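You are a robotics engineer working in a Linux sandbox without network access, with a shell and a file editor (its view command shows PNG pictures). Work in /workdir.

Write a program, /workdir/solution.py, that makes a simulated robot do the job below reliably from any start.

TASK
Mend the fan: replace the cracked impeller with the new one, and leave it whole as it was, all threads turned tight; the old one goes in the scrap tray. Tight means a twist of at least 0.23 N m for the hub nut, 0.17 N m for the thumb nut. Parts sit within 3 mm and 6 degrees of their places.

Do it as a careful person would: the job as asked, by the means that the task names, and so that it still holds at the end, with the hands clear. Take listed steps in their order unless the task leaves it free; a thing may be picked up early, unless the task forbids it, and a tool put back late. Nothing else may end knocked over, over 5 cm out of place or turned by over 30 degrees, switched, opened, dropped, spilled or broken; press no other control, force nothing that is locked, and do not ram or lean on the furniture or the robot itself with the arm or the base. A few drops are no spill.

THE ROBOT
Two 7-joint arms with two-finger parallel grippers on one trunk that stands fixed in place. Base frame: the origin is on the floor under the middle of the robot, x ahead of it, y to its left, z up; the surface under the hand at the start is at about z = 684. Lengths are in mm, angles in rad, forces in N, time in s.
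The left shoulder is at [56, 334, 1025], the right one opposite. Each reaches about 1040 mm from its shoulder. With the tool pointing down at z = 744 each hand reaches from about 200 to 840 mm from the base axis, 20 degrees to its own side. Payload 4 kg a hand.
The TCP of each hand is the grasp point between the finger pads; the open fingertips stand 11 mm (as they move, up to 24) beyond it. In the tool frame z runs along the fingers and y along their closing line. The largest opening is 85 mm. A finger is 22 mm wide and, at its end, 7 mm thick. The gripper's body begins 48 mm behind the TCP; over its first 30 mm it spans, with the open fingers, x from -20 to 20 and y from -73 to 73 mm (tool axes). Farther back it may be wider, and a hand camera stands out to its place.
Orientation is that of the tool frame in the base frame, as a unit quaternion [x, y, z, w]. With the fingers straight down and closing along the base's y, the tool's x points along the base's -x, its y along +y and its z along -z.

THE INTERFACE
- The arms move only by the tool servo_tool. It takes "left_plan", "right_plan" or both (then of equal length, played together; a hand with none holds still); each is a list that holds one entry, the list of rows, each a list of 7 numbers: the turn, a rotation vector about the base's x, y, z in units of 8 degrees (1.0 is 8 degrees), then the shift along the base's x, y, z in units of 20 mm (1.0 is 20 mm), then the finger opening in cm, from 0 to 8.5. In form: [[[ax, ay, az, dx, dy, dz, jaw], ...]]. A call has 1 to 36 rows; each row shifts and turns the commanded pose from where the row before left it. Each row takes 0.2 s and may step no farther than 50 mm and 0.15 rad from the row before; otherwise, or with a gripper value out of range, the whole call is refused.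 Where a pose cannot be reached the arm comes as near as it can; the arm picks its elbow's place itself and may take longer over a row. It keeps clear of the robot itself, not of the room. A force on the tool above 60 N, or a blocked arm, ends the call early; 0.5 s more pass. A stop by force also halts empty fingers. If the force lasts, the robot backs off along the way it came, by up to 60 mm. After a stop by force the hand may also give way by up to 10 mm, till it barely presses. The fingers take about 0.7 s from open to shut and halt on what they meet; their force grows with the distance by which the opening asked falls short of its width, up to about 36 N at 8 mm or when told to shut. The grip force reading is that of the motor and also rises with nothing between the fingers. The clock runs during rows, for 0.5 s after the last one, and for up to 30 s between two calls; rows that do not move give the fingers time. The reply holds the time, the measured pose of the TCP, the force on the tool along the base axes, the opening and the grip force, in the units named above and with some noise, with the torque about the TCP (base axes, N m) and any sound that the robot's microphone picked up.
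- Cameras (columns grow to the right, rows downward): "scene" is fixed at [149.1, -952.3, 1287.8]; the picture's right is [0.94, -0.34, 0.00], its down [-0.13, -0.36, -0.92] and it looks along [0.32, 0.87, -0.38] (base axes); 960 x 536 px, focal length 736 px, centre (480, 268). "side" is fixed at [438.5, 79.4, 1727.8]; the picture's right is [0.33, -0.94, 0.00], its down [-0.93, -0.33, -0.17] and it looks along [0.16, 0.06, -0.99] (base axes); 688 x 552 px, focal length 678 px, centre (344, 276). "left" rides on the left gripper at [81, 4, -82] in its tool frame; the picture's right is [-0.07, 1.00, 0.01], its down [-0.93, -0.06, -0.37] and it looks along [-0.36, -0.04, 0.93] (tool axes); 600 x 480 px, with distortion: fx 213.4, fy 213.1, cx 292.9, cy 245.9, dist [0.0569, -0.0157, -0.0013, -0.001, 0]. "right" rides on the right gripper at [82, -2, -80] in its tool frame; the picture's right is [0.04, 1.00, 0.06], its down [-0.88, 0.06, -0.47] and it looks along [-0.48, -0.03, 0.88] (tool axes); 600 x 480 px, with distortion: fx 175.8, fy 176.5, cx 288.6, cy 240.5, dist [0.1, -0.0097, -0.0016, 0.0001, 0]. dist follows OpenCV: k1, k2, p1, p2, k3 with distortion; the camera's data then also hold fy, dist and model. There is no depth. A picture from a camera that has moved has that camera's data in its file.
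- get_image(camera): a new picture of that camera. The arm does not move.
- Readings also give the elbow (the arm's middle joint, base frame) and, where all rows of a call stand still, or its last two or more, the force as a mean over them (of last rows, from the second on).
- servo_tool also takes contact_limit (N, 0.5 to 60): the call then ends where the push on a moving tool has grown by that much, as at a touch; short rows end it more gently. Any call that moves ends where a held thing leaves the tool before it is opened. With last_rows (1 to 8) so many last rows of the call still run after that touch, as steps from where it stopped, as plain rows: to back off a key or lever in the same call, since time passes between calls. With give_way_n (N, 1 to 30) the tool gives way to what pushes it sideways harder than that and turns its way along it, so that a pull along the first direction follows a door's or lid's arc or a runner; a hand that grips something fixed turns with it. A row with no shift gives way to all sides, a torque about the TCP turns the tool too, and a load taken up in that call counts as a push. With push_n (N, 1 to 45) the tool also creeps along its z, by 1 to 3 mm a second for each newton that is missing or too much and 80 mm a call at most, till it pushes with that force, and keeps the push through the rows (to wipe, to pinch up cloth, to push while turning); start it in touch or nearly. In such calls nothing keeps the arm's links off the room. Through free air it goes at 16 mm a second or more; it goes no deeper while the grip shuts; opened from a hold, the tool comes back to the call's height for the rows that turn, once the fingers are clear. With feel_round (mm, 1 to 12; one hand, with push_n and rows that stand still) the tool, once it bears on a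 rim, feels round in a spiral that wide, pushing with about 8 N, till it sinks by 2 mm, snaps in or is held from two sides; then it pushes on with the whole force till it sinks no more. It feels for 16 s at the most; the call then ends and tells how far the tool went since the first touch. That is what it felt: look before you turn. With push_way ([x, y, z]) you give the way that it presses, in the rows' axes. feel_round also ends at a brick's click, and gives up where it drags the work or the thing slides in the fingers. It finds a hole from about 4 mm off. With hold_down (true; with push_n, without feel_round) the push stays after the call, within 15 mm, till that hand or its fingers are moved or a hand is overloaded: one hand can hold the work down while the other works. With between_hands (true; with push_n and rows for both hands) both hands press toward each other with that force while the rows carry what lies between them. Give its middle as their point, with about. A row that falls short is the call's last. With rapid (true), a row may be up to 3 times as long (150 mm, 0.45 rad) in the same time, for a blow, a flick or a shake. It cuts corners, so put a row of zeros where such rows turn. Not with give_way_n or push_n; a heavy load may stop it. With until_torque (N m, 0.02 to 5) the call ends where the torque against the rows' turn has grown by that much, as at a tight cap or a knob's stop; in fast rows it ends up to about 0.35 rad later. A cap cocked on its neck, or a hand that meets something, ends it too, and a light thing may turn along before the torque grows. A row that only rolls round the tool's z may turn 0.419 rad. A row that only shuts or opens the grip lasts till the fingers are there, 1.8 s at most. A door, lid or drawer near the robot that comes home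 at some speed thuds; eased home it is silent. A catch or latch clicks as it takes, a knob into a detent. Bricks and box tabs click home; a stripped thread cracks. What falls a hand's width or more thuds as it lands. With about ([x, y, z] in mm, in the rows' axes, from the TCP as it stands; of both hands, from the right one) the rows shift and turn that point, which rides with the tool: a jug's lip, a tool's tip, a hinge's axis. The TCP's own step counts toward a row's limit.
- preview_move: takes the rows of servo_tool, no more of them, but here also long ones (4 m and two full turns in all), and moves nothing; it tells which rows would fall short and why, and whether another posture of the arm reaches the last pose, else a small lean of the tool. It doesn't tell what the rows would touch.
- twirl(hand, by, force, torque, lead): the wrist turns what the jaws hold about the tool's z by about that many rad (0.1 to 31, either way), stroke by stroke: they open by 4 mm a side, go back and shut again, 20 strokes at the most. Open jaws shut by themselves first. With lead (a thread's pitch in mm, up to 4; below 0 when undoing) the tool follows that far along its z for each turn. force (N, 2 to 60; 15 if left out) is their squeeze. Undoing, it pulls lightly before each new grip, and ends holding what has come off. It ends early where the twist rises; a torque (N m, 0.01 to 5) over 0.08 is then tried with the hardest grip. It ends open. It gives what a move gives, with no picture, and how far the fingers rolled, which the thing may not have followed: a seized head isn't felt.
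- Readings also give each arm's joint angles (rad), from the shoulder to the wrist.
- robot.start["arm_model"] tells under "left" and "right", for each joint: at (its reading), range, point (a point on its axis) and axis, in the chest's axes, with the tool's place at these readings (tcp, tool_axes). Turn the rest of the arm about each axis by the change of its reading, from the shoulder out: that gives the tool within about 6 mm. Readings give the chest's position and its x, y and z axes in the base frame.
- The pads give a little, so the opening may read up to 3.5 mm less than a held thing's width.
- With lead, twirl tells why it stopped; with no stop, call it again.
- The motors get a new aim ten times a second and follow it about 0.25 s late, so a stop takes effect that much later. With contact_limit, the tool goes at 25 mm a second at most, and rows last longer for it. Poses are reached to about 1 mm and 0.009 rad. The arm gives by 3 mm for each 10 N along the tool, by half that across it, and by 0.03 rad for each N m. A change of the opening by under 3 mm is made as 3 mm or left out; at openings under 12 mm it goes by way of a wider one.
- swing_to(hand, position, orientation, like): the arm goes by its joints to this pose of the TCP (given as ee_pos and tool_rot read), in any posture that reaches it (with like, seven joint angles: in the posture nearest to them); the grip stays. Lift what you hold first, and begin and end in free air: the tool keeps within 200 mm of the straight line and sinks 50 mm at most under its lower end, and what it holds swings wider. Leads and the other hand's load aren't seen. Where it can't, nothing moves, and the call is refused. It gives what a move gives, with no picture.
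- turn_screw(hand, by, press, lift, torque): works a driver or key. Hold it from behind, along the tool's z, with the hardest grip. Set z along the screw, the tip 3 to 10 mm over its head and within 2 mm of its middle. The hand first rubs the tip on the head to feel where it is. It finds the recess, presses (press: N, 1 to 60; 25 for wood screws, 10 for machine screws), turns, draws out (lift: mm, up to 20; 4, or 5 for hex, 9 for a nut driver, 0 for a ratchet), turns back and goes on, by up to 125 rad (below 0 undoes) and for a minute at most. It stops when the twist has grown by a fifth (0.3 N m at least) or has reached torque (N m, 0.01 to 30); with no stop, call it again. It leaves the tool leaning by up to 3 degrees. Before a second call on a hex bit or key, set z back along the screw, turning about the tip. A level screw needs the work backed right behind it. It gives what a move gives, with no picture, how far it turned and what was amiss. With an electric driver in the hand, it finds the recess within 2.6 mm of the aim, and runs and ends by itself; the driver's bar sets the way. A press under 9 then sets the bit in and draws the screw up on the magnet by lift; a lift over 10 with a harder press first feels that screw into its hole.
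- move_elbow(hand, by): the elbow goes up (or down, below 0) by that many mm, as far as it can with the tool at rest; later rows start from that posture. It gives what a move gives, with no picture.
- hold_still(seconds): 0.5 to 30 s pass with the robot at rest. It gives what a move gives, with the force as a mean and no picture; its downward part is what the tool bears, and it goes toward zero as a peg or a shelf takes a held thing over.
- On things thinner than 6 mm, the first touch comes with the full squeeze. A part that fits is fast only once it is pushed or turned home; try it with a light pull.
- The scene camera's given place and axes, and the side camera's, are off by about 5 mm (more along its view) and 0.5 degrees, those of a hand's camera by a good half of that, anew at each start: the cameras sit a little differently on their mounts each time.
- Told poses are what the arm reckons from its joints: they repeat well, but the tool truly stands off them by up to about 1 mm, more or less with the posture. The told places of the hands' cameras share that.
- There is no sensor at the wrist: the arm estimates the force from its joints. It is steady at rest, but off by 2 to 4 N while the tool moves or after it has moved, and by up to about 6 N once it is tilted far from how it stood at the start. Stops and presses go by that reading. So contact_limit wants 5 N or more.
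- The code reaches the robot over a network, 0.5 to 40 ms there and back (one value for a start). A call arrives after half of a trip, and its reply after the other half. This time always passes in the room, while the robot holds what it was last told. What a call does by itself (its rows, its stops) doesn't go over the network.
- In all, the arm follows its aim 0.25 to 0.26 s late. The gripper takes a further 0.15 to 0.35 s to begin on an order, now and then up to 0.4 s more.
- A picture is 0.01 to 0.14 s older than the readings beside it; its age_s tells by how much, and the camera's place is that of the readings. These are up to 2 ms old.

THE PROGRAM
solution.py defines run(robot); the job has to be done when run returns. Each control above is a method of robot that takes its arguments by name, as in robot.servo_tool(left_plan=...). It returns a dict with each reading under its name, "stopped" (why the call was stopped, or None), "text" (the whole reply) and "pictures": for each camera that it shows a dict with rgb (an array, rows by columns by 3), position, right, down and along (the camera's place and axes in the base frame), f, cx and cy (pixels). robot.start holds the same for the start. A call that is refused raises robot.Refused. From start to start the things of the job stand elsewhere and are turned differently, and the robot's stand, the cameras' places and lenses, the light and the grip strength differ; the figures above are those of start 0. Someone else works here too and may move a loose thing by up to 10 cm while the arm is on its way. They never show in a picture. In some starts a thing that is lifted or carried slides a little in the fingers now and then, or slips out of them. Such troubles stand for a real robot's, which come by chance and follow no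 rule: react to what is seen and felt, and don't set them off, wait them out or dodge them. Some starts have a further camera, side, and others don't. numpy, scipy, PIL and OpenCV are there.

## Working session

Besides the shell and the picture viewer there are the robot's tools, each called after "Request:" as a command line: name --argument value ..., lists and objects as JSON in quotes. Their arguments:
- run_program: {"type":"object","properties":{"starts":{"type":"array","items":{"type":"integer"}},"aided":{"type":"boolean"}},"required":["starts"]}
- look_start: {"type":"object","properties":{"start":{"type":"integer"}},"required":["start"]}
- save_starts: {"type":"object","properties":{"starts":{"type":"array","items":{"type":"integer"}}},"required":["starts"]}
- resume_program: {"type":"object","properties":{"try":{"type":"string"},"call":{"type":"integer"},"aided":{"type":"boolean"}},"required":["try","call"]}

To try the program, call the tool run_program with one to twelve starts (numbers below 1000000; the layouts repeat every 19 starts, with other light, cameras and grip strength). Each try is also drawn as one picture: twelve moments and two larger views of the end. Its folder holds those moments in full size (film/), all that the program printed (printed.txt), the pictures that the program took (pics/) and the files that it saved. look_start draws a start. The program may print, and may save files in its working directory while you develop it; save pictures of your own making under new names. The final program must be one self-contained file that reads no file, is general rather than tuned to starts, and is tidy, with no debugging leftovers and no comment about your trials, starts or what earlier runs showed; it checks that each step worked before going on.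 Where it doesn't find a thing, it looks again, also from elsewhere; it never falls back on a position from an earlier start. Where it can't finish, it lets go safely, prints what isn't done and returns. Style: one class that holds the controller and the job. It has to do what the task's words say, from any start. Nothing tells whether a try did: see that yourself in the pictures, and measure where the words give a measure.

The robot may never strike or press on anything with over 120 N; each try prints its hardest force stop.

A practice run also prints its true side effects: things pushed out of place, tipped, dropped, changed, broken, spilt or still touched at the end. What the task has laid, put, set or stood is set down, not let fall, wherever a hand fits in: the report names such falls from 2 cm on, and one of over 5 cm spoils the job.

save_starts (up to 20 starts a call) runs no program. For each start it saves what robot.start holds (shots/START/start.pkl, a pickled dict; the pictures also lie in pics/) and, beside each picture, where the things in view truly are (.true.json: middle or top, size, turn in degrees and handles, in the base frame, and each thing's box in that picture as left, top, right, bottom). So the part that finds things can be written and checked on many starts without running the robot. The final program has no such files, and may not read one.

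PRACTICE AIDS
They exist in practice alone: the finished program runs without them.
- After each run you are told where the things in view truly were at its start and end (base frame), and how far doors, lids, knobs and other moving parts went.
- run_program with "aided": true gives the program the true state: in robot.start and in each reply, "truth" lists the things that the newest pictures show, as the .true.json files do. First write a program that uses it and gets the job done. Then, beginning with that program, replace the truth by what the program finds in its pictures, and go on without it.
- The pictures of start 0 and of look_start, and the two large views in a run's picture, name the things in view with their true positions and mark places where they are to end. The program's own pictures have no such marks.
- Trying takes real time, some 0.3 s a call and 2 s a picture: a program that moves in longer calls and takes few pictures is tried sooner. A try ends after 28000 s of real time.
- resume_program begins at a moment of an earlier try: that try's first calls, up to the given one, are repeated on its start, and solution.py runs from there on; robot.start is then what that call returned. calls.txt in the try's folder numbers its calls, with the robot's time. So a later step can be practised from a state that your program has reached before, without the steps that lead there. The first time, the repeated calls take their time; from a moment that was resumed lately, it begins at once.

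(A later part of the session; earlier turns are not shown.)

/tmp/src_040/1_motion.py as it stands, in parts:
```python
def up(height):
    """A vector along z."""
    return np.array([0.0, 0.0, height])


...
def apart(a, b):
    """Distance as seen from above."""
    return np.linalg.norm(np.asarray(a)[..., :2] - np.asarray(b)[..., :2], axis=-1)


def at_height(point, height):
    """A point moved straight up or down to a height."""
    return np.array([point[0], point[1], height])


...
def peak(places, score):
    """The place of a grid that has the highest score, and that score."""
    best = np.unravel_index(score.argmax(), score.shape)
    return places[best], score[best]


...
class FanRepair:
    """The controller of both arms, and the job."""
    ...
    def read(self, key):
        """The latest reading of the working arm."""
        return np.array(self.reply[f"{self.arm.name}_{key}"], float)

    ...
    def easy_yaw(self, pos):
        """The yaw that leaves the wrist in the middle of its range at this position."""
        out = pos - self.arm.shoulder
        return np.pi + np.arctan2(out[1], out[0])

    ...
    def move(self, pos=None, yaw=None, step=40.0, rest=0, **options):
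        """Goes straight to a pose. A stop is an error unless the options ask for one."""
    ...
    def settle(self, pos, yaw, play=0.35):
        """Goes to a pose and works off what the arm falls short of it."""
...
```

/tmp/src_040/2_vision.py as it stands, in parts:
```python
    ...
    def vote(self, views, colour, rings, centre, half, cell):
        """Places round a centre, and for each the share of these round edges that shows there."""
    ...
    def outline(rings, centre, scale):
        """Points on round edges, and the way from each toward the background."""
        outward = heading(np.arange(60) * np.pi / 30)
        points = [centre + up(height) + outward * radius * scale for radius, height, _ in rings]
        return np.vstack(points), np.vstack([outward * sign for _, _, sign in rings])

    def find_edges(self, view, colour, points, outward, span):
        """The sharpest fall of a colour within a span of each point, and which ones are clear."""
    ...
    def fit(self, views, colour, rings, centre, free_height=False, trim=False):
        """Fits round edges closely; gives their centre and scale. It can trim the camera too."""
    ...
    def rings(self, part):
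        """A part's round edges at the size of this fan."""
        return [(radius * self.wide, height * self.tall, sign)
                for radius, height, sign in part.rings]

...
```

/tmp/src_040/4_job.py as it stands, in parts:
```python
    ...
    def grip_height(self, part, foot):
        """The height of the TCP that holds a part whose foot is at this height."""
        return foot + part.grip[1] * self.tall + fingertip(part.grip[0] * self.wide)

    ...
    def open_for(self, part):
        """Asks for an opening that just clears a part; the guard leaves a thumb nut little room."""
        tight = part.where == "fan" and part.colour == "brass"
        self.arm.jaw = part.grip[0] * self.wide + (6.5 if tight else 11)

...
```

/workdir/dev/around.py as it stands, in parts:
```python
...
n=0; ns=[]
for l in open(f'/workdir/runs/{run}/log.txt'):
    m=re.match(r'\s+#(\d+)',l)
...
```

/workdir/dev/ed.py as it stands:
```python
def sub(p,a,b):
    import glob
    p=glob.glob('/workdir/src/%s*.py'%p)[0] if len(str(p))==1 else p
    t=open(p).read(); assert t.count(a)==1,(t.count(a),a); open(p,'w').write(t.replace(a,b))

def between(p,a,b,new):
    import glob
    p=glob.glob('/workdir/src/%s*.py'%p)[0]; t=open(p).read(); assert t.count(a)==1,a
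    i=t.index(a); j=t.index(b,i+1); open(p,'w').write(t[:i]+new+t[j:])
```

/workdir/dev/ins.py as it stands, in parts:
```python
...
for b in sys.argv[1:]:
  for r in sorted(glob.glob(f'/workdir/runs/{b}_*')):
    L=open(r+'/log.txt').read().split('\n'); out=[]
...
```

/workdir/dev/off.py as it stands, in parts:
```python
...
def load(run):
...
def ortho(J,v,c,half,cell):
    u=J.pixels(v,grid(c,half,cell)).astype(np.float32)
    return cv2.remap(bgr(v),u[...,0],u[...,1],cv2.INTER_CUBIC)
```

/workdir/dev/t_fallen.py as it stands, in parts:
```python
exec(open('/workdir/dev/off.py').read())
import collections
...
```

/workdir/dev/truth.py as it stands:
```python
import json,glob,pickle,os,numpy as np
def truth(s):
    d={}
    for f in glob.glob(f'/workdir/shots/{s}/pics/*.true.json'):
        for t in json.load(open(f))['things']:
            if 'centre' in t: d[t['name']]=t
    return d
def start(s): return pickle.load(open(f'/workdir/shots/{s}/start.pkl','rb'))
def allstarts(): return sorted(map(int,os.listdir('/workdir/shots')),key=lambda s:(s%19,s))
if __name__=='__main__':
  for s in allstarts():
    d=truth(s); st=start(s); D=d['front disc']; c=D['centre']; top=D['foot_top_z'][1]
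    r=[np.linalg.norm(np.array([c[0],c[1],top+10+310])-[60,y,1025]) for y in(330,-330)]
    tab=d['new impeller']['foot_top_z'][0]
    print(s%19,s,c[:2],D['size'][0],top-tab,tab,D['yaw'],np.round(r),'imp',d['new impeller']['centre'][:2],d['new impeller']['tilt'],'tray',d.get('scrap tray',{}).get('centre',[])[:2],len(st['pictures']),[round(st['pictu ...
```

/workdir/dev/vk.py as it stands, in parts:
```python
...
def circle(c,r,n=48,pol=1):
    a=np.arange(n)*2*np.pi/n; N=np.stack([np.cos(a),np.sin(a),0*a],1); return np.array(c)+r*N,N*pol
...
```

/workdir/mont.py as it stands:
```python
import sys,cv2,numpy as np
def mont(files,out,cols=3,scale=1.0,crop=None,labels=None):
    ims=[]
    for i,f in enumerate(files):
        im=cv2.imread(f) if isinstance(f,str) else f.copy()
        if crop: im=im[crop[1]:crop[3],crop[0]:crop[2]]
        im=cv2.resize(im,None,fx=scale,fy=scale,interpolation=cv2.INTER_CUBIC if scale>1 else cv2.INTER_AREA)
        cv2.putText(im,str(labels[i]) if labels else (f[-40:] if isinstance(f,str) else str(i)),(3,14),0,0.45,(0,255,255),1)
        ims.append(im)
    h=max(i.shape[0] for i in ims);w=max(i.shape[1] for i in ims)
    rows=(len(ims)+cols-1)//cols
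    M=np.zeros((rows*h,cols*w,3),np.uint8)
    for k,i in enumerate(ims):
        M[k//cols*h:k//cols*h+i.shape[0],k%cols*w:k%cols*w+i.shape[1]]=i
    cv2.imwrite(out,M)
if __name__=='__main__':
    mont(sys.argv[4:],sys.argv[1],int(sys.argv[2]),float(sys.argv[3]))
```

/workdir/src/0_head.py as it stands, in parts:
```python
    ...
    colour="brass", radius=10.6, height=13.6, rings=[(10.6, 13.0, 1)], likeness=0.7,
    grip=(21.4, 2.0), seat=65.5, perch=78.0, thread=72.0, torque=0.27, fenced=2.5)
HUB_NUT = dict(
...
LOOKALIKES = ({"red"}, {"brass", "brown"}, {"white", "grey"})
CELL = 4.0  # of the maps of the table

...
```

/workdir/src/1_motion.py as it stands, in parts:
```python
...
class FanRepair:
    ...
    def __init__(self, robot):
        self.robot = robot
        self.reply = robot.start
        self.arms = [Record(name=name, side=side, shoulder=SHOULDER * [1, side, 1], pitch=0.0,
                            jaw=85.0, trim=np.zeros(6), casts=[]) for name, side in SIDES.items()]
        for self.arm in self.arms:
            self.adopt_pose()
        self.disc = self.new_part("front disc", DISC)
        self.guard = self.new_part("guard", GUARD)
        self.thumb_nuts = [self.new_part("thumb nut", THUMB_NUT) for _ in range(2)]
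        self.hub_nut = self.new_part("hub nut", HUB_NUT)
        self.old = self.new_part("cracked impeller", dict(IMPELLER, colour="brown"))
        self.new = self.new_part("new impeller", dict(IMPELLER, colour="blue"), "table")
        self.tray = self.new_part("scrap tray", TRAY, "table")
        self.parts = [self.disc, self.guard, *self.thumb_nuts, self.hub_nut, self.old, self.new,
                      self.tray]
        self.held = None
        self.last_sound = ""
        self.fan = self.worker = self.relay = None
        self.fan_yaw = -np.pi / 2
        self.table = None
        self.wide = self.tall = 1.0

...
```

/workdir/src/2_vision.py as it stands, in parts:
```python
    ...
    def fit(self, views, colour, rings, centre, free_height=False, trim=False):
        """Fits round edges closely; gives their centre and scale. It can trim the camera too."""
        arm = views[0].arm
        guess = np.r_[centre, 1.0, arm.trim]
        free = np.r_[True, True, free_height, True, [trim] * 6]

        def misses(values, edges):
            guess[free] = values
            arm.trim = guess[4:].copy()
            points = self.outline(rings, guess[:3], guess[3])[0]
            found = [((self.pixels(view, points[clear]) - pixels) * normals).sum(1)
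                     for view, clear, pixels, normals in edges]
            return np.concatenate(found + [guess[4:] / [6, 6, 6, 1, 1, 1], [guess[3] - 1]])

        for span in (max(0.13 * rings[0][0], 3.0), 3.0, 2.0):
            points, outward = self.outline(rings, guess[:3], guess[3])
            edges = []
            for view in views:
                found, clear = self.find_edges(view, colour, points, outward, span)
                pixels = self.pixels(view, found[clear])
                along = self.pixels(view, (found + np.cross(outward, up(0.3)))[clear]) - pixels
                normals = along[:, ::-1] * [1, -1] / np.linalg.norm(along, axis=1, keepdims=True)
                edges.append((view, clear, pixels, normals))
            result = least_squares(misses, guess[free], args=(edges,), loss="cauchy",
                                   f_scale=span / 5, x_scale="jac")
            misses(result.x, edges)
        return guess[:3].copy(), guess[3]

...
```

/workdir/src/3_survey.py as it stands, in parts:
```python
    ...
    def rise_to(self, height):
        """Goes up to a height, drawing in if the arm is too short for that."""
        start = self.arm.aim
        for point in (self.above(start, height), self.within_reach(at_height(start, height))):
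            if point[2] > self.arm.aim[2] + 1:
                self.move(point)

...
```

```bash
cd /workdir && f=runs/040_start145/log.txt; n=$(grep -n "was blocked" $f | head -1 | cut -d: -f1); sed -n "$((n-10)),+32p" $f | cut -c1-200; n=$(grep -n "> put_on \[guard" $f | head -1 | cut -d: -f1);  sed -n "$n,+70p" $f | grep "HELD\|CMP\|>" | uniq | cut -c1-120 | sed -n 7,20p
```

```text
      #498 950s r servo [ 562.1 -158.7  841.5] yaw 44.1 F [-2.8 -4.7  0.4] Mz 0.03 w 20.0 13.3 j7 -1.941 j5 -1.044 {'until_torque': 0.3} 
      #499 951s r servo [ 562.3 -157.2  840.7] yaw 44.3 F [-2.6  2.1 -0.3] Mz -0.03 w 26.4 0.1 j7 -1.937 j5 -1.044  
      #500 956s r servo [ 563.3 -157.4  841.9] yaw -6.2 F [0.8 1.4 0.6] Mz -0.1 w 26.4 0.4 j7 1.958 j5 1.063  
      #501 957s r servo [ 562.5 -157.9  841.6] yaw -6.2 F [ 1.3 -0.7  0.3] Mz -0.04 w 20.4 15.3 j7 1.958 j5 1.059  
      #502 966s r servo [ 561.9 -158.8  839.2] yaw 43.9 F [-1.6 -3.1 -1.2] Mz 0.14 w 20.0 11.9 j7 -2.026 j5 -0.901 {'until_torque': 0.3} 
      #503 967s r servo [ 561.9 -158.8  839.2] yaw 43.7 F [-1.3  1.  -0.6] Mz 0.27 w 27.6 0.1 j7 -2.03 j5 -0.899  
      #504 972s r servo [ 563.3 -157.2  841.8] yaw -6.1 F [0.9 1.2 3.2] Mz 0.04 w 27.6 0.6 j7 2.049 j5 0.906  
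      #505 973s r servo [ 563.2 -158.3  841.7] yaw -6.4 F [ 1.  -0.9  4.9] Mz -0.02 w 20.4 15.6 j7 2.044 j5 0.908  
      #506 981s r servo [ 562.6 -158.3  838.1] yaw 44.0 F [-0.8 -4.1 -0.3] Mz 0.03 w 20.0 12.9 j7 -2.0 j5 -0.944 {'until_torque': 0.3} 
      #507 983s r servo [ 562.7 -157.   837.4] yaw 44.4 F [ 1.   1.  -1.6] Mz 0.14 w 27.2 0.1 j7 -1.995 j5 -0.942  
      #508 986s r servo [ 572.4 -159.9  838.5] yaw -144.8 F [ 4.9  8.4 -3.1] Mz -8.96 w 27.6 1.1 j7 0.255 j5 0.091  stopped in row 10 (right hand): the arm was blocked (hand on something outside); the
!! screw_on RuntimeError('the right arm was stopped: stopped in row 10 (right hand): the arm was blocked (hand on something outside); the commanded pose is now the measured one')
> recover [False]  #508
      #509 988s r servo [ 569.4 -160.1  839.9] yaw -150.3 F [-4.2  1.5  0.6] Mz -2.45 w 27.6 0.9 j7 0.105 j5 0.127  
      #510 989s r servo [ 570.9 -162.9  839.6] yaw -150.6 F [-2.7 -2.2  1.9] Mz -2.32 w 34.4 0.1 j7 0.099 j5 0.134  
      #511 990s r servo [ 570.7 -162.2  840. ] yaw -150.6 F [ 14.9   4.5 -34.8] Mz -2.37 w 33.5 0.0 j7 0.084 j5 0.143  
      #512 991s r servo [ 570.7 -162.2  840. ] yaw -150.6 F [ 14.9   5.1 -35.4] Mz -2.52 w 33.5 0.0 j7 0.086 j5 0.143  
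      #513 992s r servo [ 572.1 -162.2  841.4] yaw -151.0 F [ 0.2  3.9 -8.6] Mz -0.27 w 35.6 4.8 j7 0.101 j5 0.122  stopped in row 4 (right hand): the arm was blocked (hand on something outside); the 
!! recover RuntimeError('the right arm cannot rise')
> recover [False]  #513
      #514 993s r servo [ 570.6 -161.9  840.7] yaw -150.5 F [0.3 1.4 0. ] Mz -0.07 w 34.4 0.3 j7 0.094 j5 0.138  
      #515 994s r servo [ 570.6 -161.9  840.7] yaw -150.5 F [1.  0.6 0. ] Mz 0.02 w 40.4 0.1 j7 0.091 j5 0.14  
      #516 996s r servo [ 570.7 -161.7  876.3] yaw -150.5 F [-0.2  1.4 -1.8] Mz -0.24 w 40.8 0.1 j7 0.099 j5 0.131  
      #517 997s r servo [ 570.7 -161.7  876.2] yaw -150.5 F [-0.4  1.4 -1.9] Mz -0.17 w 40.4 0.0 j7 0.099 j5 0.131  
      #518 998s r servo [ 570.4 -162.4  980.3] yaw -150.5 F [ 0.1  1.3 -1.5] Mz -0.14 w 40.4 0.1 j7 0.126 j5 0.103  
      #519 1000s r swing [ 429.7 -270.1 1019.6] yaw 179.9 F [1.2 0.2 0.1] Mz -0.02 w 40.8 0.1 j7 -0.272 j5 0.105 {'position': [430.0, -270.0, 1019.4370621035954]} 
> screw_on [thumb nut]  #519
      #520 1003s r servo [ 563.7 -156.6  883.6] yaw 88.9 F [ 0.7 -0.9 -2.7] Mz 0.03 w 26.4 0.0 j7 -1.96 j5 0.052  
      #521 1005s r servo [ 563.5 -157.2  857.2] yaw 89.0 F [-0.1 -0.2 -0.8] Mz 0.17 w 26.4 0.1 j7 -1.955 j5 0.052 {'contact_limit': 20} 
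      #522 1006s r servo [ 563.7 -157.1  857.7] yaw 89.0 F [ 0.1 -0.1 -0.9] Mz 0.18 w 26.4 0.0 j7 -1.955 j5 0.052  
      #523 1007s r servo [ 562.1 -157.1  857.5] yaw 89.0 F [ 0.4  0.2 -1.5] Mz 0.28 w 26.4 0.0 j7 -1.957 j5 0.052  
      #524 1009s r servo [ 562.5 -157.2  840.2] yaw 89.0 F [-0.9 -0.1 -2. ] Mz 0.3 w 26.4 0.0 j7 -1.957 j5 0.052 {'contact_limit': 6.0} 
      #525 1010s r servo [ 562.6 -157.2  840.4] yaw 89.0 F [-0.9  0.  -2.1] Mz 0.3 w 26.4 0.1 j7 -1.957 j5 0.052  
  CMP guard [457.1 141.  744.4] err [ 0.1 -0.  -0.6] yaw -68.7 -69.0 tilt 0
          HELD guard [-0.2 -0.4  0.4] tilt 0 yaw -69.0
> insert [3.627,808.271]  #397
          HELD guard [-0.4  0.2  0.4] tilt 0 yaw -91.0
          HELD guard [0.1 0.3 0.4] tilt 0 yaw -91.0
          HELD guard [ 0.2 -0.5  0.3] tilt 0 yaw -91.0
          HELD guard [-0.6 -0.2 -0.4] tilt 0 yaw -91.0
          HELD guard [-0.7 -0.3  0.1] tilt 0 yaw -91.0
          HELD guard [-0.9 -0.3  0.2] tilt 0 yaw -94.0
          HELD guard [-0.1  0.  -0.1] tilt 0 yaw -94.0
          HELD guard [-0.5 -0.6 -0.6] tilt 0 yaw -94.0
          HELD guard [-0.1  0.3 -0.4] tilt 1 yaw -94.0
          HELD guard [-0.5  0.1 -0. ] tilt 0 yaw -94.0
          HELD guard [-0.7  0.  -0. ] tilt 0 yaw -94.0
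```

```bash
cd /workdir && grep -h "^END" runs/0{26,33,38,40}_*/log.txt | sed -e 's/.*trim//' | python3 -c "
import sys,ast
import numpy as np
np.set_printoptions(suppress=True,precision=2,linewidth=200)
T=[max(ast.literal_eval(l.strip()),key=lambda t:abs(t[2])+abs(t[3])) for l in sys.stdin]
T=np.array(T); print(len(T), 'rms',np.sqrt((T**2).mean(0)))
print(T[np.argsort(-abs(T[:,3:]).max(1))[:8]])"
cat > /tmp/tr.py <<'E'
exec(open('dev/off.py').read())
import re
def get(run):
    L=open(f'runs/{run}/log.txt').read()
    a=L.index('< find_fan'); b=L.index('> feel_height')
    ns=[int(x) for x in re.findall(r'#(\d+) PIC',L[a:b])]
    m=re.match(r'< find_fan \[\[(.*?)\],(\S+)\]',L[a:]); rim=np.array(m[1].split(),float); radius=float(m[2])
    J,V=load(run); return J,[V[n] for n in ns],rim,radius,L,ns
if __name__=='__main__':
    J,close,rim,radius,L,ns=get('040_start148')
    print(rim,radius); print('\n'.join(l[:150] for l in L[L.index('< find_fan'):L.index('> feel_height')].split('\n')))
    arm=close[0].arm; arm.trim=np.zeros(6)
    for v in close: print(J.fit([v],'white',[(75.1,0.,1)],np.array([589.5,109,654+103*J.tall])), v.lens.get('age_s'))
    r,s=J.fit(close,'white',[(radius,0.,1)],rim,True,trim=True); print(r,s,arm.trim)
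    r,s2=J.fit(close,'white',[(radius*s,0.,1)],at_height(r,654+103*J.tall),trim=True); print(r,s2,arm.trim)
    ims=[ortho(J,v,r,100,0.66) for v in close]
    for im in ims: cv2.circle(im,(151,151),int(radius*s*s2/0.66),(0,0,255),1)
    cv2.imwrite('/tmp/a.png',np.hstack(ims))
E
python3 /tmp/tr.py
```

```text
48 rms [2.62 1.99 3.47 0.53 0.37 1.07]
[[ 1.1   5.9  -2.66  2.55  0.07  7.2 ]
 [-1.2   1.36  1.15 -0.05 -0.2  -1.36]
 [-1.01  0.32 -0.01 -0.92 -0.15 -0.01]
 [-0.19  0.22  1.85  0.25 -0.53  0.91]
 [-3.36  1.47 -0.23  0.21 -0.88 -0.01]
 [-7.65 -0.84  3.48  0.13 -0.87 -0.01]
 [ 0.75  3.97 -5.32  0.1  -0.84 -0.12]
 [-3.17  0.12  3.16  0.28  0.76  0.24]]
[586.5 109.2 756.8] 74.36
< find_fan [[586.5 109.2 756.8],74.360]
      #19 45s r servo [ 340.3 -469.6  954.5] yaw 153.2 F [ 0.8 -0.4  0. ] Mz 0.09 w 85.3 0.0 j7 0.03 j5 -0.024  
      #20 47s l servo [508.8 140.6 909.6] yaw 157.2 F [0.8 0.6 0.5] Mz -0.07 w 85.3 0.0 j7 0.01 j5 -0.01  
      #21 48s l servo [508.9 141.  910. ] yaw 157.3 F [0.6 0.2 0.8] Mz -0.08 w 85.3 0.0 j7 0.012 j5 -0.012  
      #22 PIC
      #23 51s l servo [626.7 178.7 870.4] yaw 60.0 F [-0.8 -0.4 -0.1] Mz -0.1 w 85.3 0.0 j7 1.621 j5 0.323  
      #24 52s l servo [626.9 178.8 870.4] yaw 60.3 F [-0.8 -0.7 -0.1] Mz -0.1 w 85.3 0.1 j7 1.62 j5 0.323  
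      #25 PIC
      #26 55s l servo [526.9 133.5 835.5] yaw 157.6 F [1.1 1.  0.7] Mz -0.21 w 85.3 0.0 j7 0.021 j5 -0.028  
      #27 56s l servo [527.  133.1 835.2] yaw 157.3 F [0.8 0.8 0.4] Mz -0.18 w 85.3 0.1 j7 0.023 j5 -0.028  
      #28 PIC
      #29 59s l servo [566.6  30.9 869.9] yaw -105.3 F [0.4 0.6 0. ] Mz -0.05 w 85.3 0.1 j7 -1.574 j5 -0.393  
      #30 60s l servo [567.   30.5 869.6] yaw -105.5 F [0.5 0.7 0. ] Mz -0.09 w 85.3 0.1 j7 -1.571 j5 -0.393  
      #31 PIC

(array([587.71, 108.34, 755.44]), np.float64(0.988025567113979)) 0.094
(array([589.83, 110.07, 755.44]), np.float64(0.9860465903916635)) 0.102
(array([588.16, 108.44, 755.44]), np.float64(0.9834416885704044)) 0.11
(array([589.4 , 107.2 , 755.44]), np.float64(0.9873790348736734)) 0.118
[589.49 108.49 752.8 ] 1.0111009767676749 [ 1.09  6.08 -0.14  2.63  0.08  7.4 ]
[589.49 108.47 755.44] 0.998886751443294 [ 1.03  5.92 -2.59  2.56  0.1   7.33]
```

View /tmp/a.png

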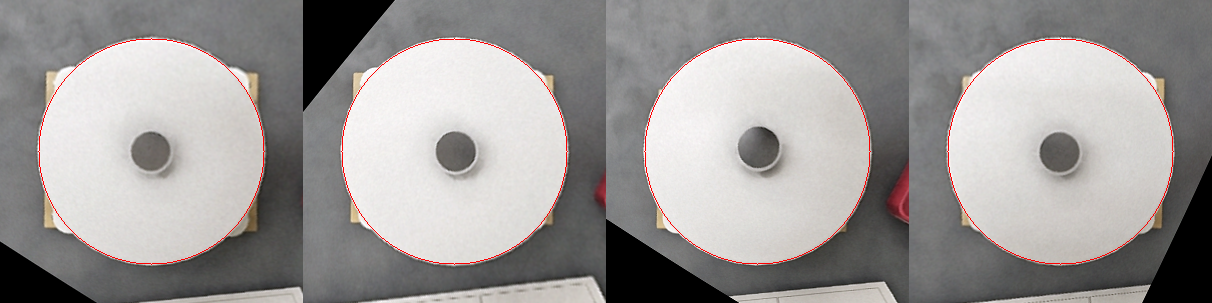

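```bash
cd /workdir && cat > /tmp/tr2.py <<'E'
__name__='x'
exec(open('/tmp/tr.py').read())
import multiprocessing as mp
def make(sig, robust_prior):
    def fit(self, views, colour, rings, centre, free_height=False, trim=False):
        arm = views[0].arm
        guess = np.r_[centre, 1.0, arm.trim]
        free = np.r_[True, True, free_height, True, [trim] * 6]
        def misses(values, edges, f):
            guess[free] = values
            arm.trim = guess[4:].copy()
            points = self.outline(rings, guess[:3], guess[3])[0]
            found = np.concatenate([((self.pixels(view, points[clear]) - pixels) * normals).sum(1) for view, clear, pixels, normals in edges])
            pr=np.r_[guess[4:] / sig, guess[3] - 1]
            soft=lambda r: np.sign(r)*f*np.sqrt(np.log1p((r/f)**2))
            return np.r_[soft(found), soft(pr) if robust_prior else pr]
        for span in (max(0.13 * rings[0][0], 3.0), 3.0, 2.0):
            points, outward = self.outline(rings, guess[:3], guess[3])
            edges = []
            for view in views:
                found, clear = self.find_edges(view, colour, points, outward, span)
                pixels = self.pixels(view, found[clear])
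                along = self.pixels(view, (found + np.cross(outward, up(0.3)))[clear]) - pixels
                normals = along[:, ::-1] * [1, -1] / np.linalg.norm(along, axis=1, keepdims=True)
                edges.append((view, clear, pixels, normals))
            result = least_squares(misses, guess[free], args=(edges,span/5), x_scale="jac")
            misses(result.x, edges,1)
        return guess[:3].copy(), guess[3]
    return fit
VAR=[([6,6,6,1,1,1],1),([6,6,6,1,1,1],0),([6,6,6,1,1,.01],0),([2,2,2,.33,.33,.01],0),([1,1,1,.15,.15,.01],0),([1,1,1,.15,.15,.15],0),([6,6,6,.01,.01,.01],0)]
def one(run):
    try:
        J,close,rim,radius,L,ns=get(run); _,V=load(run)
        a=L.index('> measure_studs')
        P=[(np.array(m[1].split(),float),int(m[2])) for m in re.finditer(r'> pinpoint \[thumb nut,\[(.*?)\]\].*?#(\d+) PIC',L[a:],re.S)][:2]
    except Exception as e: return None
    arm=close[0].arm; out=[]
    for sig,rp in VAR:
        FanRepair.fit=make(np.array(sig),rp); arm.trim=np.zeros(6)
        r,s=J.fit(close,'white',[(radius,0.,1)],rim,True,trim=True)
        r,s2=J.fit(close,'white',[(radius*s,0.,1)],at_height(r,J.table+103*J.tall),trim=True)
        J.wide=radius*s*s2/75
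        ps=[]
        for g,n in P:
            V[n].arm=arm
            g=peak(*J.vote([V[n]],'brass',J.rings(J.thumb_nuts[0]),g,25,1.5))[0]
            ps.append(J.fit([V[n]],'brass',J.rings(J.thumb_nuts[0]),g)[0])
        out.append([apart((ps[0]+ps[1])/2,r), apart(*ps)/2-65.8*J.wide])
    return out
sys.modules['x']=sys.modules['__main__']
runs=[r[5:] for b in ('026','033','038','040') for r in sorted(glob.glob(f'runs/{b}_*'))]
with mp.Pool(4) as p: R=np.array([o for o in p.map(one,runs) if o])
for k,v in enumerate(VAR): print(v,'centre rms %.2f max %.2f; radius mean %.2f sd %.2f'%(np.sqrt((R[:,k,0]**2).mean()),R[:,k,0].max(),R[:,k,1].mean(),R[:,k,1].std()))
E
nproc; OMP_NUM_THREADS=1 timeout 570 python3 /tmp/tr2.py
```

```text
2
([6, 6, 6, 1, 1, 1], 1) centre rms 0.60 max 2.39; radius mean -0.01 sd 0.28
([6, 6, 6, 1, 1, 1], 0) centre rms 0.46 max 0.77; radius mean 0.00 sd 0.26
([6, 6, 6, 1, 1, 0.01], 0) centre rms 0.47 max 0.73; radius mean 0.00 sd 0.26
([2, 2, 2, 0.33, 0.33, 0.01], 0) centre rms 0.43 max 0.77; radius mean 0.14 sd 0.38
([1, 1, 1, 0.15, 0.15, 0.01], 0) centre rms 0.51 max 1.20; radius mean 0.32 sd 0.80
([1, 1, 1, 0.15, 0.15, 0.15], 0) centre rms 0.51 max 1.20; radius mean 0.32 sd 0.80
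([6, 6, 6, 0.01, 0.01, 0.01], 0) centre rms 0.45 max 0.93; radius mean 0.00 sd 0.26
```

```bash
cd /workdir && python3 - <<'E'
exec(open('dev/ed.py').read())
between(2,'        def misses(values, edges):','        for span in (max(0.13','''        def misses(values, edges, stray):
            """How far the edges are missed, with strays played down, and how odd the fit is."""
            guess[free] = values
            arm.trim = guess[4:].copy()
            points = self.outline(rings, guess[:3], guess[3])[0]
            gaps = np.concatenate([((self.pixels(view, points[clear]) - pixels) * normals).sum(1)
                                   for view, clear, pixels, normals in edges])
            gaps = np.sign(gaps) * stray * np.sqrt(np.log1p((gaps / stray) ** 2))
            return np.r_[gaps, arm.trim / TRIM_DOUBT, guess[3] - 1]

''')
sub(2,'''            result = least_squares(misses, guess[free], args=(edges,), loss="cauchy",
                                   f_scale=span / 5, x_scale="jac")
            misses(result.x, edges)
''','''            result = least_squares(misses, guess[free], args=(edges, span / 5), x_scale="jac")
            guess[free] = result.x
            arm.trim = guess[4:].copy()
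''')
sub(0,'CELL = 4.0','TRIM_DOUBT = (5.0, 5.0, 5.0, 0.7, 0.7, 0.1)  # of a hand camera\'s place (mm) and turn (0.01 rad)\nCELL = 4.0')
E
cat > dev/brush.py <<'E'
import sys,glob,re,numpy as np
# signs of the open fingers brushing the guard at thumb nuts
for b in sys.argv[1:]:
  for r in sorted(glob.glob(f'/workdir/runs/{b}_*')):
    T=open(r+'/log.txt').read()
    m=re.search(r'END table (\S+) wide (\S+) tall (\S+)',T)
    if not m: continue
    table,wide,tall=map(float,m.groups()); on=False; tips=[]; g=[]; fz=[]; tw=[]
    for l in T.split('\n'):
        if re.match(r'> (take_off|screw_on|put_on|scrap)',l): on='thumb' in l
        m=re.match(r'\s+#\d+ (\d+)s \w (\w+) \[\s*(\S+)\s+(\S+)\s+(\S+?)\s*\].*F \[\s*(\S+)\s+(\S+)\s+(\S+?)\s*\].* w (\S+) (\S+)',l)
        if m and on:
            w=float(m[9]); tip=float(m[5])-(np.sqrt(57.15**2-(w/2-5.2)**2)-32.95)-table-65.5*tall
            if -5<tip<12 and w>21.4*wide+4: tips.append(tip); g.append(float(m[10])); fz.append(float(m[8]))
            if m[2]=='twirl': tw.append('%.1f'%tip)
    print(r.split('/')[-1],'wide %.2f tall %.2f'%(wide,tall),'tip min %.1f'%min(tips),'brush',sum(x>0.35 for x in g),'Fz max',max(fz),'twirl',*tw)
E
python3 dev/brush.py 038 040 | sort -k3 -n
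```

```text
040_start145 wide 0.95 tall 1.03 tip min -1.6 brush 9 Fz max 3.4 twirl 6.8 5.2
038_start130 wide 0.96 tall 0.95 tip min 2.6 brush 4 Fz max 2.5 twirl 5.7 4.8
038_start133 wide 0.96 tall 0.95 tip min -0.4 brush 0 Fz max 2.6 twirl 4.6 5.4
038_start134 wide 0.96 tall 0.94 tip min -2.6 brush 1 Fz max 3.4 twirl 4.3 4.5
040_start140 wide 0.96 tall 1.08 tip min 2.4 brush 7 Fz max 4.2 twirl 5.8 5.2
040_start143 wide 0.96 tall 0.90 tip min -1.5 brush 1 Fz max 3.6 twirl 5.2 5.1
040_start149 wide 0.96 tall 0.95 tip min -1.3 brush 1 Fz max 3.8 twirl 4.8 5.1
040_start139 wide 0.97 tall 0.92 tip min -3.9 brush 0 Fz max 5.5 twirl 5.0 4.8
038_start127 wide 1.00 tall 0.92 tip min -3.6 brush 0 Fz max 4.5 twirl 5.5 4.6
038_start129 wide 1.00 tall 0.98 tip min -1.0 brush 3 Fz max 3.5 twirl 3.5 5.6
040_start146 wide 1.00 tall 0.92 tip min -4.0 brush 2 Fz max 2.4 twirl 5.0 5.0
040_start148 wide 1.00 tall 0.98 tip min 3.2 brush 0 Fz max 2.6 twirl
038_start132 wide 1.02 tall 0.94 tip min -3.0 brush 1 Fz max 1.7 twirl 5.9 4.7
038_start131 wide 1.03 tall 0.99 tip min 3.9 brush 3 Fz max 4.4 twirl 5.5 5.3
040_start141 wide 1.03 tall 1.11 tip min 1.7 brush 5 Fz max 3.3 twirl 7.7 5.6
040_start144 wide 1.04 tall 1.14 tip min -0.8 brush 1 Fz max 3.5 twirl 23.6 5.6
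040_start147 wide 1.05 tall 1.09 tip min 4.3 brush 4 Fz max 3.5 twirl 7.3 6.0
038_start128 wide 1.06 tall 1.09 tip min 3.9 brush 2 Fz max 2.0 twirl 6.9 4.8
038_start136 wide 1.06 tall 1.16 tip min 0.0 brush 0 Fz max 3.5 twirl 7.6 5.9
038_start42 wide 1.08 tall 1.21 tip min 4.7 brush 2 Fz max 2.3 twirl 8.3 5.9
040_start142 wide 1.08 tall 1.20 tip min -1.1 brush 0 Fz max 2.0 twirl 15.5 6.6
038_start137 wide 1.09 tall 1.21 tip min 5.0 brush 0 Fz max 1.9 twirl
040_start138 wide 1.09 tall 1.01 tip min 3.9 brush 9 Fz max 1.9 twirl 5.3 5.2
038_start135 wide 1.12 tall 1.09 tip min 0.9 brush 3 Fz max 3.3 twirl 6.3 6.4 5.1
```

```bash
cd /workdir && grep -h -B2 -A3 "twirl" runs/040_start144/log.txt | sed -n 8,14p | cut -c1-420;  grep -h "twirl" runs/040_start142/log.txt | cut -c1-480; grep -h "twirl" runs/0{38,40}_*/log.txt | grep -o "rolled[^;|]*\|[0-9]* strokes\?" | sort | uniq -c | sort -rn | head
```

```text
      #471 922s l servo [567.2 -16.7 908.3] yaw -8.8 F [-2.  -0.9  0. ] Mz 0.06 w 28.8 0.0 j7 2.962 j5 -0.394  
      #472 926s l servo [567.3 -16.2 908.7] yaw 145.8 F [-2.   0.  -0.4] Mz 0.06 w 28.8 0.1 j7 0.555 j5 -1.082  
      #473 970s l twirl [566.8 -17.1 914.6] yaw 109.2 F [-0.1  0.6  0.4] Mz -0.02 w 81.2 0.1 j7 1.176 j5 -1.031 {'by': 6.0, 'force': 20, 'torque': 0.27, 'lead': 1.1} fingers rolled: 4.73|strokes: 4|stopped: the twist at the wrist rose to the torque asked for
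      #474 971s l servo [567.2 -15.4 908.2] yaw 109.1 F [0.  0.4 2.6] Mz 0.11 w 28.8 0.0 j7 1.182 j5 -1.033  
      #475 972s l servo [567.7 -16.2 907.9] yaw 145.8 F [-0.9  0.6  1.3] Mz -0.06 w 28.8 0.0 j7 0.564 j5 -1.121  
> feel_height [[567.1 -16.4 894.7],9]  #475
--
      #428 872s r twirl [ 671.  -136.5  888.2] yaw 179.3 F [ 0.4 -3.7 -0.8] Mz 0.21 w 37.4 0.1 j7 -0.38 j5 0.127 {'by': 6.0, 'force': 20, 'torque': 0.34, 'lead': 1.1} fingers rolled: 0.14|strokes: 2|stopped: the twist at the wrist rose to the torque asked for
      #522 1064s r twirl [ 664.6 -208.2  898. ] yaw -166.8 F [-0.2 -6.5  2.3] Mz 0.06 w 55.1 0.0 j7 -0.368 j5 0.747 {'by': 6.0, 'force': 20, 'torque': 0.27, 'lead': 1.1} fingers rolled: 0.716|strokes: 2|stopped: the twist at the wrist rose to the torque asked for
      #590 1224s r twirl [677.6 -65.4 892.3] yaw -169.6 F [-0.1 -3.3  0.2] Mz 0.07 w 35.3 0.1 j7 -0.471 j5 0.723 {'by': 6.0, 'force': 20, 'torque': 0.27, 'lead': 1.1} fingers rolled: 0.192|strokes: 2|stopped: the twist at the wrist rose to the torque asked for
     12 rolled: 0.035
     11 rolled: 0.017
      7 rolled: 0.192
      3 rolled: 6.004
      3 rolled: 0.541
      3 rolled: 0.175
      3 rolled: 0.14
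      2 rolled: 1.239
      2 rolled: 0.716
      2 rolled: 0.506
```

```bash
cd /workdir && python3 - <<'E'
exec(open('dev/ed.py').read())
sub(4,'''        self.held = None
        self.open_for(nut)
        self.move(axis, rest=1)
        self.settle(axis, self.easy_yaw(axis) + twist, 0.9)
''','''        yaw = self.easy_yaw(axis) + twist
        self.held = None
        self.open_for(nut)
        self.move(axis, rest=1)
        if nut.fenced:
            self.rise_to(self.grip_height(nut, self.table + nut.thread * self.tall) + 2.5)
            self.move(yaw=yaw)
        self.settle(axis, yaw, 0.9)
''')
sub(0,'fenced=2.5','fenced=3.5')
E
f=runs/040_start139/log.txt; n=$(grep -n "did not come up" $f | head -1 | cut -d: -f1); sed -n "$((n-22)),+75p" $f | grep -v "vote\|PIC" | cut -c1-190
```

```text
< pinpoint True
  CMP scrap tray [ 658.5 -338.6  699.5] err [ 1.5  0.4 -0.5] yaw 0.0 -102.0 tilt 0
> pick [cracked impeller]  #248
      #249 550s r servo [631.5 -53.9 811.1] yaw -154.5 F [ 0.6 -1.1  1.8] Mz -0.03 w 38.7 0.1 j7 0.077 j5 -0.138  
      #250 551s r servo [631.3 -54.1 788.5] yaw -154.5 F [-0.3  1.5  3.4] Mz -0.02 w 38.7 0.1 j7 0.091 j5 -0.162 {'contact_limit': 20} 
      #251 552s r servo [631.2 -54.  788.5] yaw -154.5 F [-0.4  1.7  3.4] Mz -0.02 w 38.7 0.1 j7 0.091 j5 -0.162  
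      #252 553s r servo [631.2 -54.  788.5] yaw -154.5 F [-0.5  1.5  3.5] Mz -0.02 w 38.7 0.2 j7 0.091 j5 -0.162  
      #253 554s r servo [631.1 -55.6 788.3] yaw -154.5 F [-0.5  2.5  3.3] Mz -0.08 w 38.7 0.1 j7 0.093 j5 -0.161  
      #254 555s r servo [630.7 -54.9 788.2] yaw -154.1 F [-0.8  1.   3.5] Mz -0.08 w 38.7 0.0 j7 0.099 j5 -0.161  
      #255 556s r servo [630.3 -54.8 775.4] yaw -154.1 F [0.2 0.7 1.7] Mz -0.02 w 38.7 0.1 j7 0.099 j5 -0.162 {'contact_limit': 6.0} 
      #256 558s r servo [629.8 -54.  775.8] yaw -154.0 F [-0.8  2.1  1.8] Mz -0.08 w 27.3 45.3 j7 0.101 j5 -0.162  
      #257 559s r servo [629.7 -54.2 776.1] yaw -154.1 F [-1.4  2.6  1.7] Mz -0.13 w 27.3 46.0 j7 0.099 j5 -0.162 {'contact_limit': 12} TOUCH
          HELD cracked impeller [-0.3 -0.1  0.2] tilt 0 yaw -94.0
> wring [6.000]  #257
      #258 561s r servo [630.5 -54.6 782.1] yaw -108.0 F [-1.4  0.8  1.3] Mz -0.03 w 27.3 46.1 j7 0.794 j5 0.028  
          HELD cracked impeller [0.3 1.  0.2] tilt 0 yaw -48.0
      #259 564s r servo [629.9 -54.3 788.1] yaw 160.5 F [-2.7  1.7  0.8] Mz -0.1 w 27.3 45.7 j7 -0.613 j5 -0.304  
          HELD cracked impeller [ 0.5 -0.5  0.2] tilt 0 yaw -140.0
      #260 566s r servo [630.3 -54.5 793.8] yaw -154.1 F [-1.6  2.3  1.2] Mz -0.18 w 27.3 46.3 j7 0.089 j5 -0.148  
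          HELD cracked impeller [ 0.1  0.2 -0.5] tilt 0 yaw -94.0
      #261 567s r servo [632.6 -58.2 807.6] yaw -154.5 F [ 1.1 -3.2  0.7] Mz -0.05 w 0.0 37.0 j7 0.084 j5 -0.143 {'contact_limit': 12} stopped in row 5 (right hand): the held thing left the 
          HELD cracked impeller [ -1.2   2.9 -24.3] tilt 11 yaw -93.0
!! pick RuntimeError('the cracked impeller did not come up')
!! scrap RuntimeError('the cracked impeller did not come up')
> recover [False]  #261
      #262 568s r servo [632.5 -58.5 807.3] yaw -154.3 F [ 0.3 -1.5  1.7] Mz -0.16 w 0.0 37.2 j7 0.089 j5 -0.143  
          HELD cracked impeller [ -1.1   3.2 -24. ] tilt 11 yaw -93.0
      #263 569s r servo [632.3 -58.  807.6] yaw -154.3 F [-0.1 -0.8  1.9] Mz -0.07 w 5.9 0.1 j7 0.093 j5 -0.148  
      #264 570s r servo [632.6 -57.7 843. ] yaw -154.3 F [ 0.4 -0.5  2.7] Mz -0.12 w 5.9 0.0 j7 0.086 j5 -0.141  
      #265 572s r servo [632.5 -57.6 842.7] yaw -154.3 F [-0.1  0.3  3.1] Mz -0.2 w 5.9 0.1 j7 0.08 j5 -0.136  
      #266 573s r servo [632.4 -57.8 934.7] yaw -154.3 F [-0.7  0.3  2.8] Mz -0.15 w 5.9 0.1 j7 0.066 j5 -0.12  
      #267 576s r swing [ 430.1 -270.5  975. ] yaw 179.9 F [-0.5  1.2  2.6] Mz -0.03 w 5.9 0.0 j7 -0.305 j5 0.14 {'position': [430.0, -270.0, 974.5370621035954]} 
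> scrap [cracked impeller]  #267
> locate [scrap tray]  #267
> look_round [[ 658.5 -338.6  699.5]]  #267
      #268 578s r servo [ 594.7 -334.4  892.2] yaw 179.4 F [-0.1  0.2  1.7] Mz 0.02 w 5.9 0.0 j7 -0.22 j5 0.286  
      #269 580s r servo [ 594.6 -334.5  892.7] yaw 179.4 F [-0.5  0.1  1.6] Mz 0.09 w 85.1 0.0 j7 -0.22 j5 0.286  
< look_round view
> pinpoint [scrap tray,[ 658.5 -338.6  699.5]]  #270
      #271 581s r servo [ 579.4 -334.6  857.9] yaw 179.4 F [ 0.1 -0.9  3.1] Mz 0.04 w 85.1 0.1 j7 -0.237 j5 0.298  
      #272 582s r servo [ 579.5 -334.5  858.4] yaw 179.4 F [ 0.2 -0.9  3.2] Mz 0.06 w 85.1 0.0 j7 -0.237 j5 0.297  
< pinpoint True
  CMP scrap tray [ 658.5 -338.6  699.5] err [ 1.5  0.4 -0.5] yaw 0.0 -102.0 tilt 0
> pick [cracked impeller]  #273
      #274 584s r servo [630.  -53.8 809.7] yaw -154.2 F [ 0.7 -1.2  0.8] Mz -0.03 w 38.7 0.1 j7 -0.223 j5 0.403  
      #275 586s r servo [630.6 -54.1 786.8] yaw -154.2 F [0.5 0.1 2.5] Mz -0.15 w 38.7 0.1 j7 -0.227 j5 0.408 {'contact_limit': 20} 
      #276 586s r servo [630.7 -54.  787.2] yaw -154.2 F [0.5 0.2 2.5] Mz -0.16 w 38.7 0.0 j7 -0.227 j5 0.408  
      #277 587s r servo [631.6 -54.8 787.7] yaw -154.2 F [0.  0.3 1.8] Mz -0.06 w 38.7 0.2 j7 -0.225 j5 0.408  
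      #278 588s r servo [630.6 -55.6 787.3] yaw -154.2 F [0.  0.4 1.5] Mz 0.02 w 38.7 0.0 j7 -0.227 j5 0.408  
      #279 589s r servo [630.  -54.4 787.2] yaw -154.2 F [0.1 0.2 1.4] Mz 0.0 w 38.7 0.1 j7 -0.229 j5 0.408  
      #280 590s r servo [630.8 -53.8 787.2] yaw -154.2 F [ 0.7 -0.4  1.6] Mz -0.03 w 38.7 0.1 j7 -0.234 j5 0.414  
      #281 592s r servo [631.1 -54.6 777.3] yaw -154.2 F [ 0.  -0.2  3.3] Mz 0.04 w 38.7 0.1 j7 -0.236 j5 0.415 {'contact_limit': 6.0} 
      #282 594s r servo [630.9 -53.6 778.3] yaw -154.2 F [1.3 0.8 4.7] Mz -0.03 w 27.5 45.7 j7 -0.236 j5 0.415  
      #283 595s r servo [630.7 -53.8 778.8] yaw -154.2 F [ 1.1 -0.1  2.7] Mz 0.0 w 27.5 45.8 j7 -0.234 j5 0.412 {'contact_limit': 12} TOUCH
          HELD cracked impeller [-0.3  0.   4. ] tilt 0 yaw -92.0
> wring [6.000]  #283
      #284 597s r servo [630.5 -53.6 780.4] yaw -107.8 F [ 2.3  3.5 -6. ] Mz -0.09 w 27.5 45.9 j7 0.506 j5 0.555  
          HELD cracked impeller [-0.3  1.1  3.4] tilt 0 yaw -46.0
      #285 599s r servo [631.  -54.6 786.3] yaw 159.8 F [ 0.8 -2.9  3.6] Mz -0.05 w 27.5 45.6 j7 -0.511 j5 -0.511  
          HELD cracked impeller [-0.5  0.4  3.5] tilt 0 yaw -138.0
      #286 601s r servo [630.9 -53.9 786.6] yaw -154.0 F [ 3.2  2.1 -3.8] Mz -0.14 w 27.5 45.7 j7 0.194 j5 -0.332  
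          HELD cracked impeller [-0.5  0.1  4.2] tilt 0 yaw -92.0
```

```bash
cd /workdir && f=runs/040_start139/log.txt; n=$(grep -n "no footing" $f | head -1 | cut -d: -f1); sed -n "$((n-15)),+60p" $f | grep -v "vote\|PIC\|look_round" | cut -c1-150 | head -42; grep -A1 "held thing left" runs/040_start1{39,47}/log.txt | cut -c1-130
```

```text
      #290 609s r servo [630.6 -55.1 800.5] yaw -154.3 F [-0.4  0.2  1.4] Mz 0.03 w 27.5 45.8 j7 0.471 j5 -0.888  
          HELD cracked impeller [-0.2  0.3  3.3] tilt 0 yaw -92.0
      #291 610s r servo [631.  -54.1 813.9] yaw -154.3 F [0.6 0.3 1.6] Mz -0.01 w 27.5 45.5 j7 0.461 j5 -0.874 {'contact_limit': 12} 
          HELD cracked impeller [ 0.4 -0.7  3.9] tilt 0 yaw -93.0
> set_down [[ 658.5 -338.6  702.6]]  #291
      #292 611s r servo [631.  -54.2 827. ] yaw -154.2 F [1.  0.4 1.1] Mz 0.15 w 27.5 45.9 j7 0.452 j5 -0.86  
          HELD cracked impeller [0.4 0.4 3.8] tilt 0 yaw -92.0
      #293 614s r servo [ 659.1 -338.9  778.6] yaw -154.2 F [0.1 0.7 2.6] Mz -0.1 w 27.5 45.5 j7 1.016 j5 -0.888  
          HELD cracked impeller [0.3 0.1 3.2] tilt 0 yaw -92.0
      #294 615s r servo [ 658.5 -338.7  778.6] yaw 179.0 F [-0.7 -1.  -0.6] Mz -0.01 w 27.5 45.8 j7 0.595 j5 -0.984  
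          HELD cracked impeller [-0.  -0.3  4.2] tilt 0 yaw -119.0
      #295 620s r servo [ 658.9 -339.4  739.6] yaw 179.1 F [ 1.5 -1.4  3.4] Mz 0.01 w 27.5 45.8 j7 0.611 j5 -1.014 {'contact_limit': 6.0} TOUCH
          HELD cracked impeller [-0.4  0.4  4.2] tilt 0 yaw -119.0
      #296 621s r servo [ 659.2 -339.4  739.6] yaw 179.1 F [ 0.1 -1.2  8. ] Mz -0.02 w 27.5 46.2 j7 0.607 j5 -1.012 {'contact_limit': 6.0} 
          HELD cracked impeller [0.3 0.4 4.2] tilt 0 yaw -119.0
!! set_down RuntimeError('the cracked impeller found no footing')
!! scrap RuntimeError('the cracked impeller found no footing')
> recover [False]  #296
      #297 622s r servo [ 659.1 -339.4  739.6] yaw 179.1 F [ 1.5 -1.2  3.3] Mz 0.02 w 27.5 45.8 j7 0.609 j5 -1.012  
          HELD cracked impeller [0.4 0.4 4.2] tilt 0 yaw -119.0
      #298 624s r servo [ 659.  -339.6  752.9] yaw 179.1 F [ 1.2 -0.5  0.9] Mz -0.1 w 27.5 45.5 j7 0.602 j5 -0.995 {'contact_limit': 12} 
          HELD cracked impeller [ 0.5 -0.4  3.9] tilt 0 yaw -119.0
> free_spot [cracked impeller,[right]]  #298
< free_spot [356.  -96.  699.5]
> set_down [[356.  -96.  699.5]]  #298
      #299 624s r servo [ 658.7 -339.6  778.7] yaw 179.1 F [ 0.2 -1.3  2.6] Mz -0.04 w 27.5 45.6 j7 0.586 j5 -0.96  
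          HELD cracked impeller [-0.2 -0.4  4.1] tilt 0 yaw -119.0
      #300 625s r servo [ 659.5 -339.   778.8] yaw -141.8 F [ 0.6 -0.4  1.8] Mz -0.05 w 27.5 46.1 j7 1.045 j5 -0.56  
          HELD cracked impeller [-0.1  0.3  4. ] tilt 0 yaw -80.0
      #301 630s r servo [357.7 -95.9 783.1] yaw -142.0 F [-0.3 -1.2  1.3] Mz -0.04 w 27.5 45.8 j7 0.62 j5 -0.637  
          HELD cracked impeller [-0.3  0.2  3.7] tilt 0 yaw -80.0
      #302 631s r servo [357.3 -96.3 782.7] yaw -142.0 F [-0.1 -1.3  1.5] Mz -0.03 w 27.5 45.5 j7 0.621 j5 -0.637  
          HELD cracked impeller [ 0.1 -0.4  4.1] tilt 0 yaw -80.0
      #303 637s r servo [357.3 -95.9 736.4] yaw -142.0 F [-0.9 -1.4  2.2] Mz -0.06 w 27.5 45.8 j7 0.702 j5 -0.733 {'contact_limit': 6.0} TOUCH
          HELD cracked impeller [0.1 0.2 4.4] tilt 0 yaw -80.0
      #304 638s r servo [357.3 -95.7 736.3] yaw -142.0 F [-1.  -1.3  2.5] Mz -0.03 w 27.5 45.1 j7 0.7 j5 -0.733 {'contact_limit': 6.0} TOUCH
          HELD cracked impeller [0.1 0.  4.5] tilt 0 yaw -80.0
      #305 640s r servo [356.5 -96.2 736.5] yaw -142.0 F [-1.1 -0.4  1.7] Mz 0.0 w 39.6 0.0 j7 0.702 j5 -0.733  
      #306 641s r servo [356.6 -97.  756.9] yaw -142.0 F [-1.2 -0.3  2. ] Mz -0.09 w 39.6 0.0 j7 0.661 j5 -0.684  
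> scrap [cracked impeller]  #306
> locate [scrap tray]  #306
      #307 642s r servo [356.  -96.3 810.1] yaw -142.0 F [ 0.4 -1.6  1.5] Mz -0.02 w 39.6 0.1 j7 0.546 j5 -0.552  
runs/040_start139/log.txt:      #261 567s r servo [632.6 -58.2 807.6] yaw -154.5 F [ 1.1 -3.2  0.7] Mz -0.05 w 0.0 37.0 j7 0.084 j
runs/040_start139/log.txt-          HELD cracked impeller [ -1.2   2.9 -24.3] tilt 11 yaw -93.0
--
runs/040_start139/log.txt:      #366 722s l servo [629.1 253.4 750.1] yaw -119.3 F [ 2.1 -0.8 -2.4] Mz 0.14 w 0.0 36.9 j7 -0.75 j5
runs/040_start139/log.txt-          HELD new impeller [  0.   -0.2 -11.5] tilt 0 yaw -99.0
runs/040_start139/log.txt:!! set_down RuntimeError('the left arm was stopped: stopped in row 3 (left hand): the held thing left th
runs/040_start139/log.txt:!! put_on RuntimeError('the left arm was stopped: stopped in row 3 (left hand): the held thing left the 
runs/040_start139/log.txt-> recover [False]  #366
runs/040_start139/log.txt:      #367 723s l servo [629.1 253.4 750.2] yaw -119.3 F [ 1.9 -0.8 -2.4] Mz 0.14 w 0.0 36.9 j7 -0.75 j5
runs/040_start139/log.txt-          HELD new impeller [  0.   -0.2 -11.6] tilt 0 yaw -99.0
--
runs/040_start147/log.txt:      #338 668s l servo [567.4 245.3 918.7] yaw 140.0 F [ 1.  -1.5 -2. ] Mz 0.01 w 0.0 29.4 j7 -0.26 j5 
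runs/040_start147/log.txt-          HELD new impeller [  0.4   0.9 -75.3] tilt 0 yaw -129.0
runs/040_start147/log.txt:!! insert RuntimeError('the left arm was stopped: stopped in row 1 (left hand): the held thing left the 
runs/040_start147/log.txt:!! put_on RuntimeError('the left arm was stopped: stopped in row 1 (left hand): the held thing left the 
runs/040_start147/log.txt-> recover [False]  #338
```

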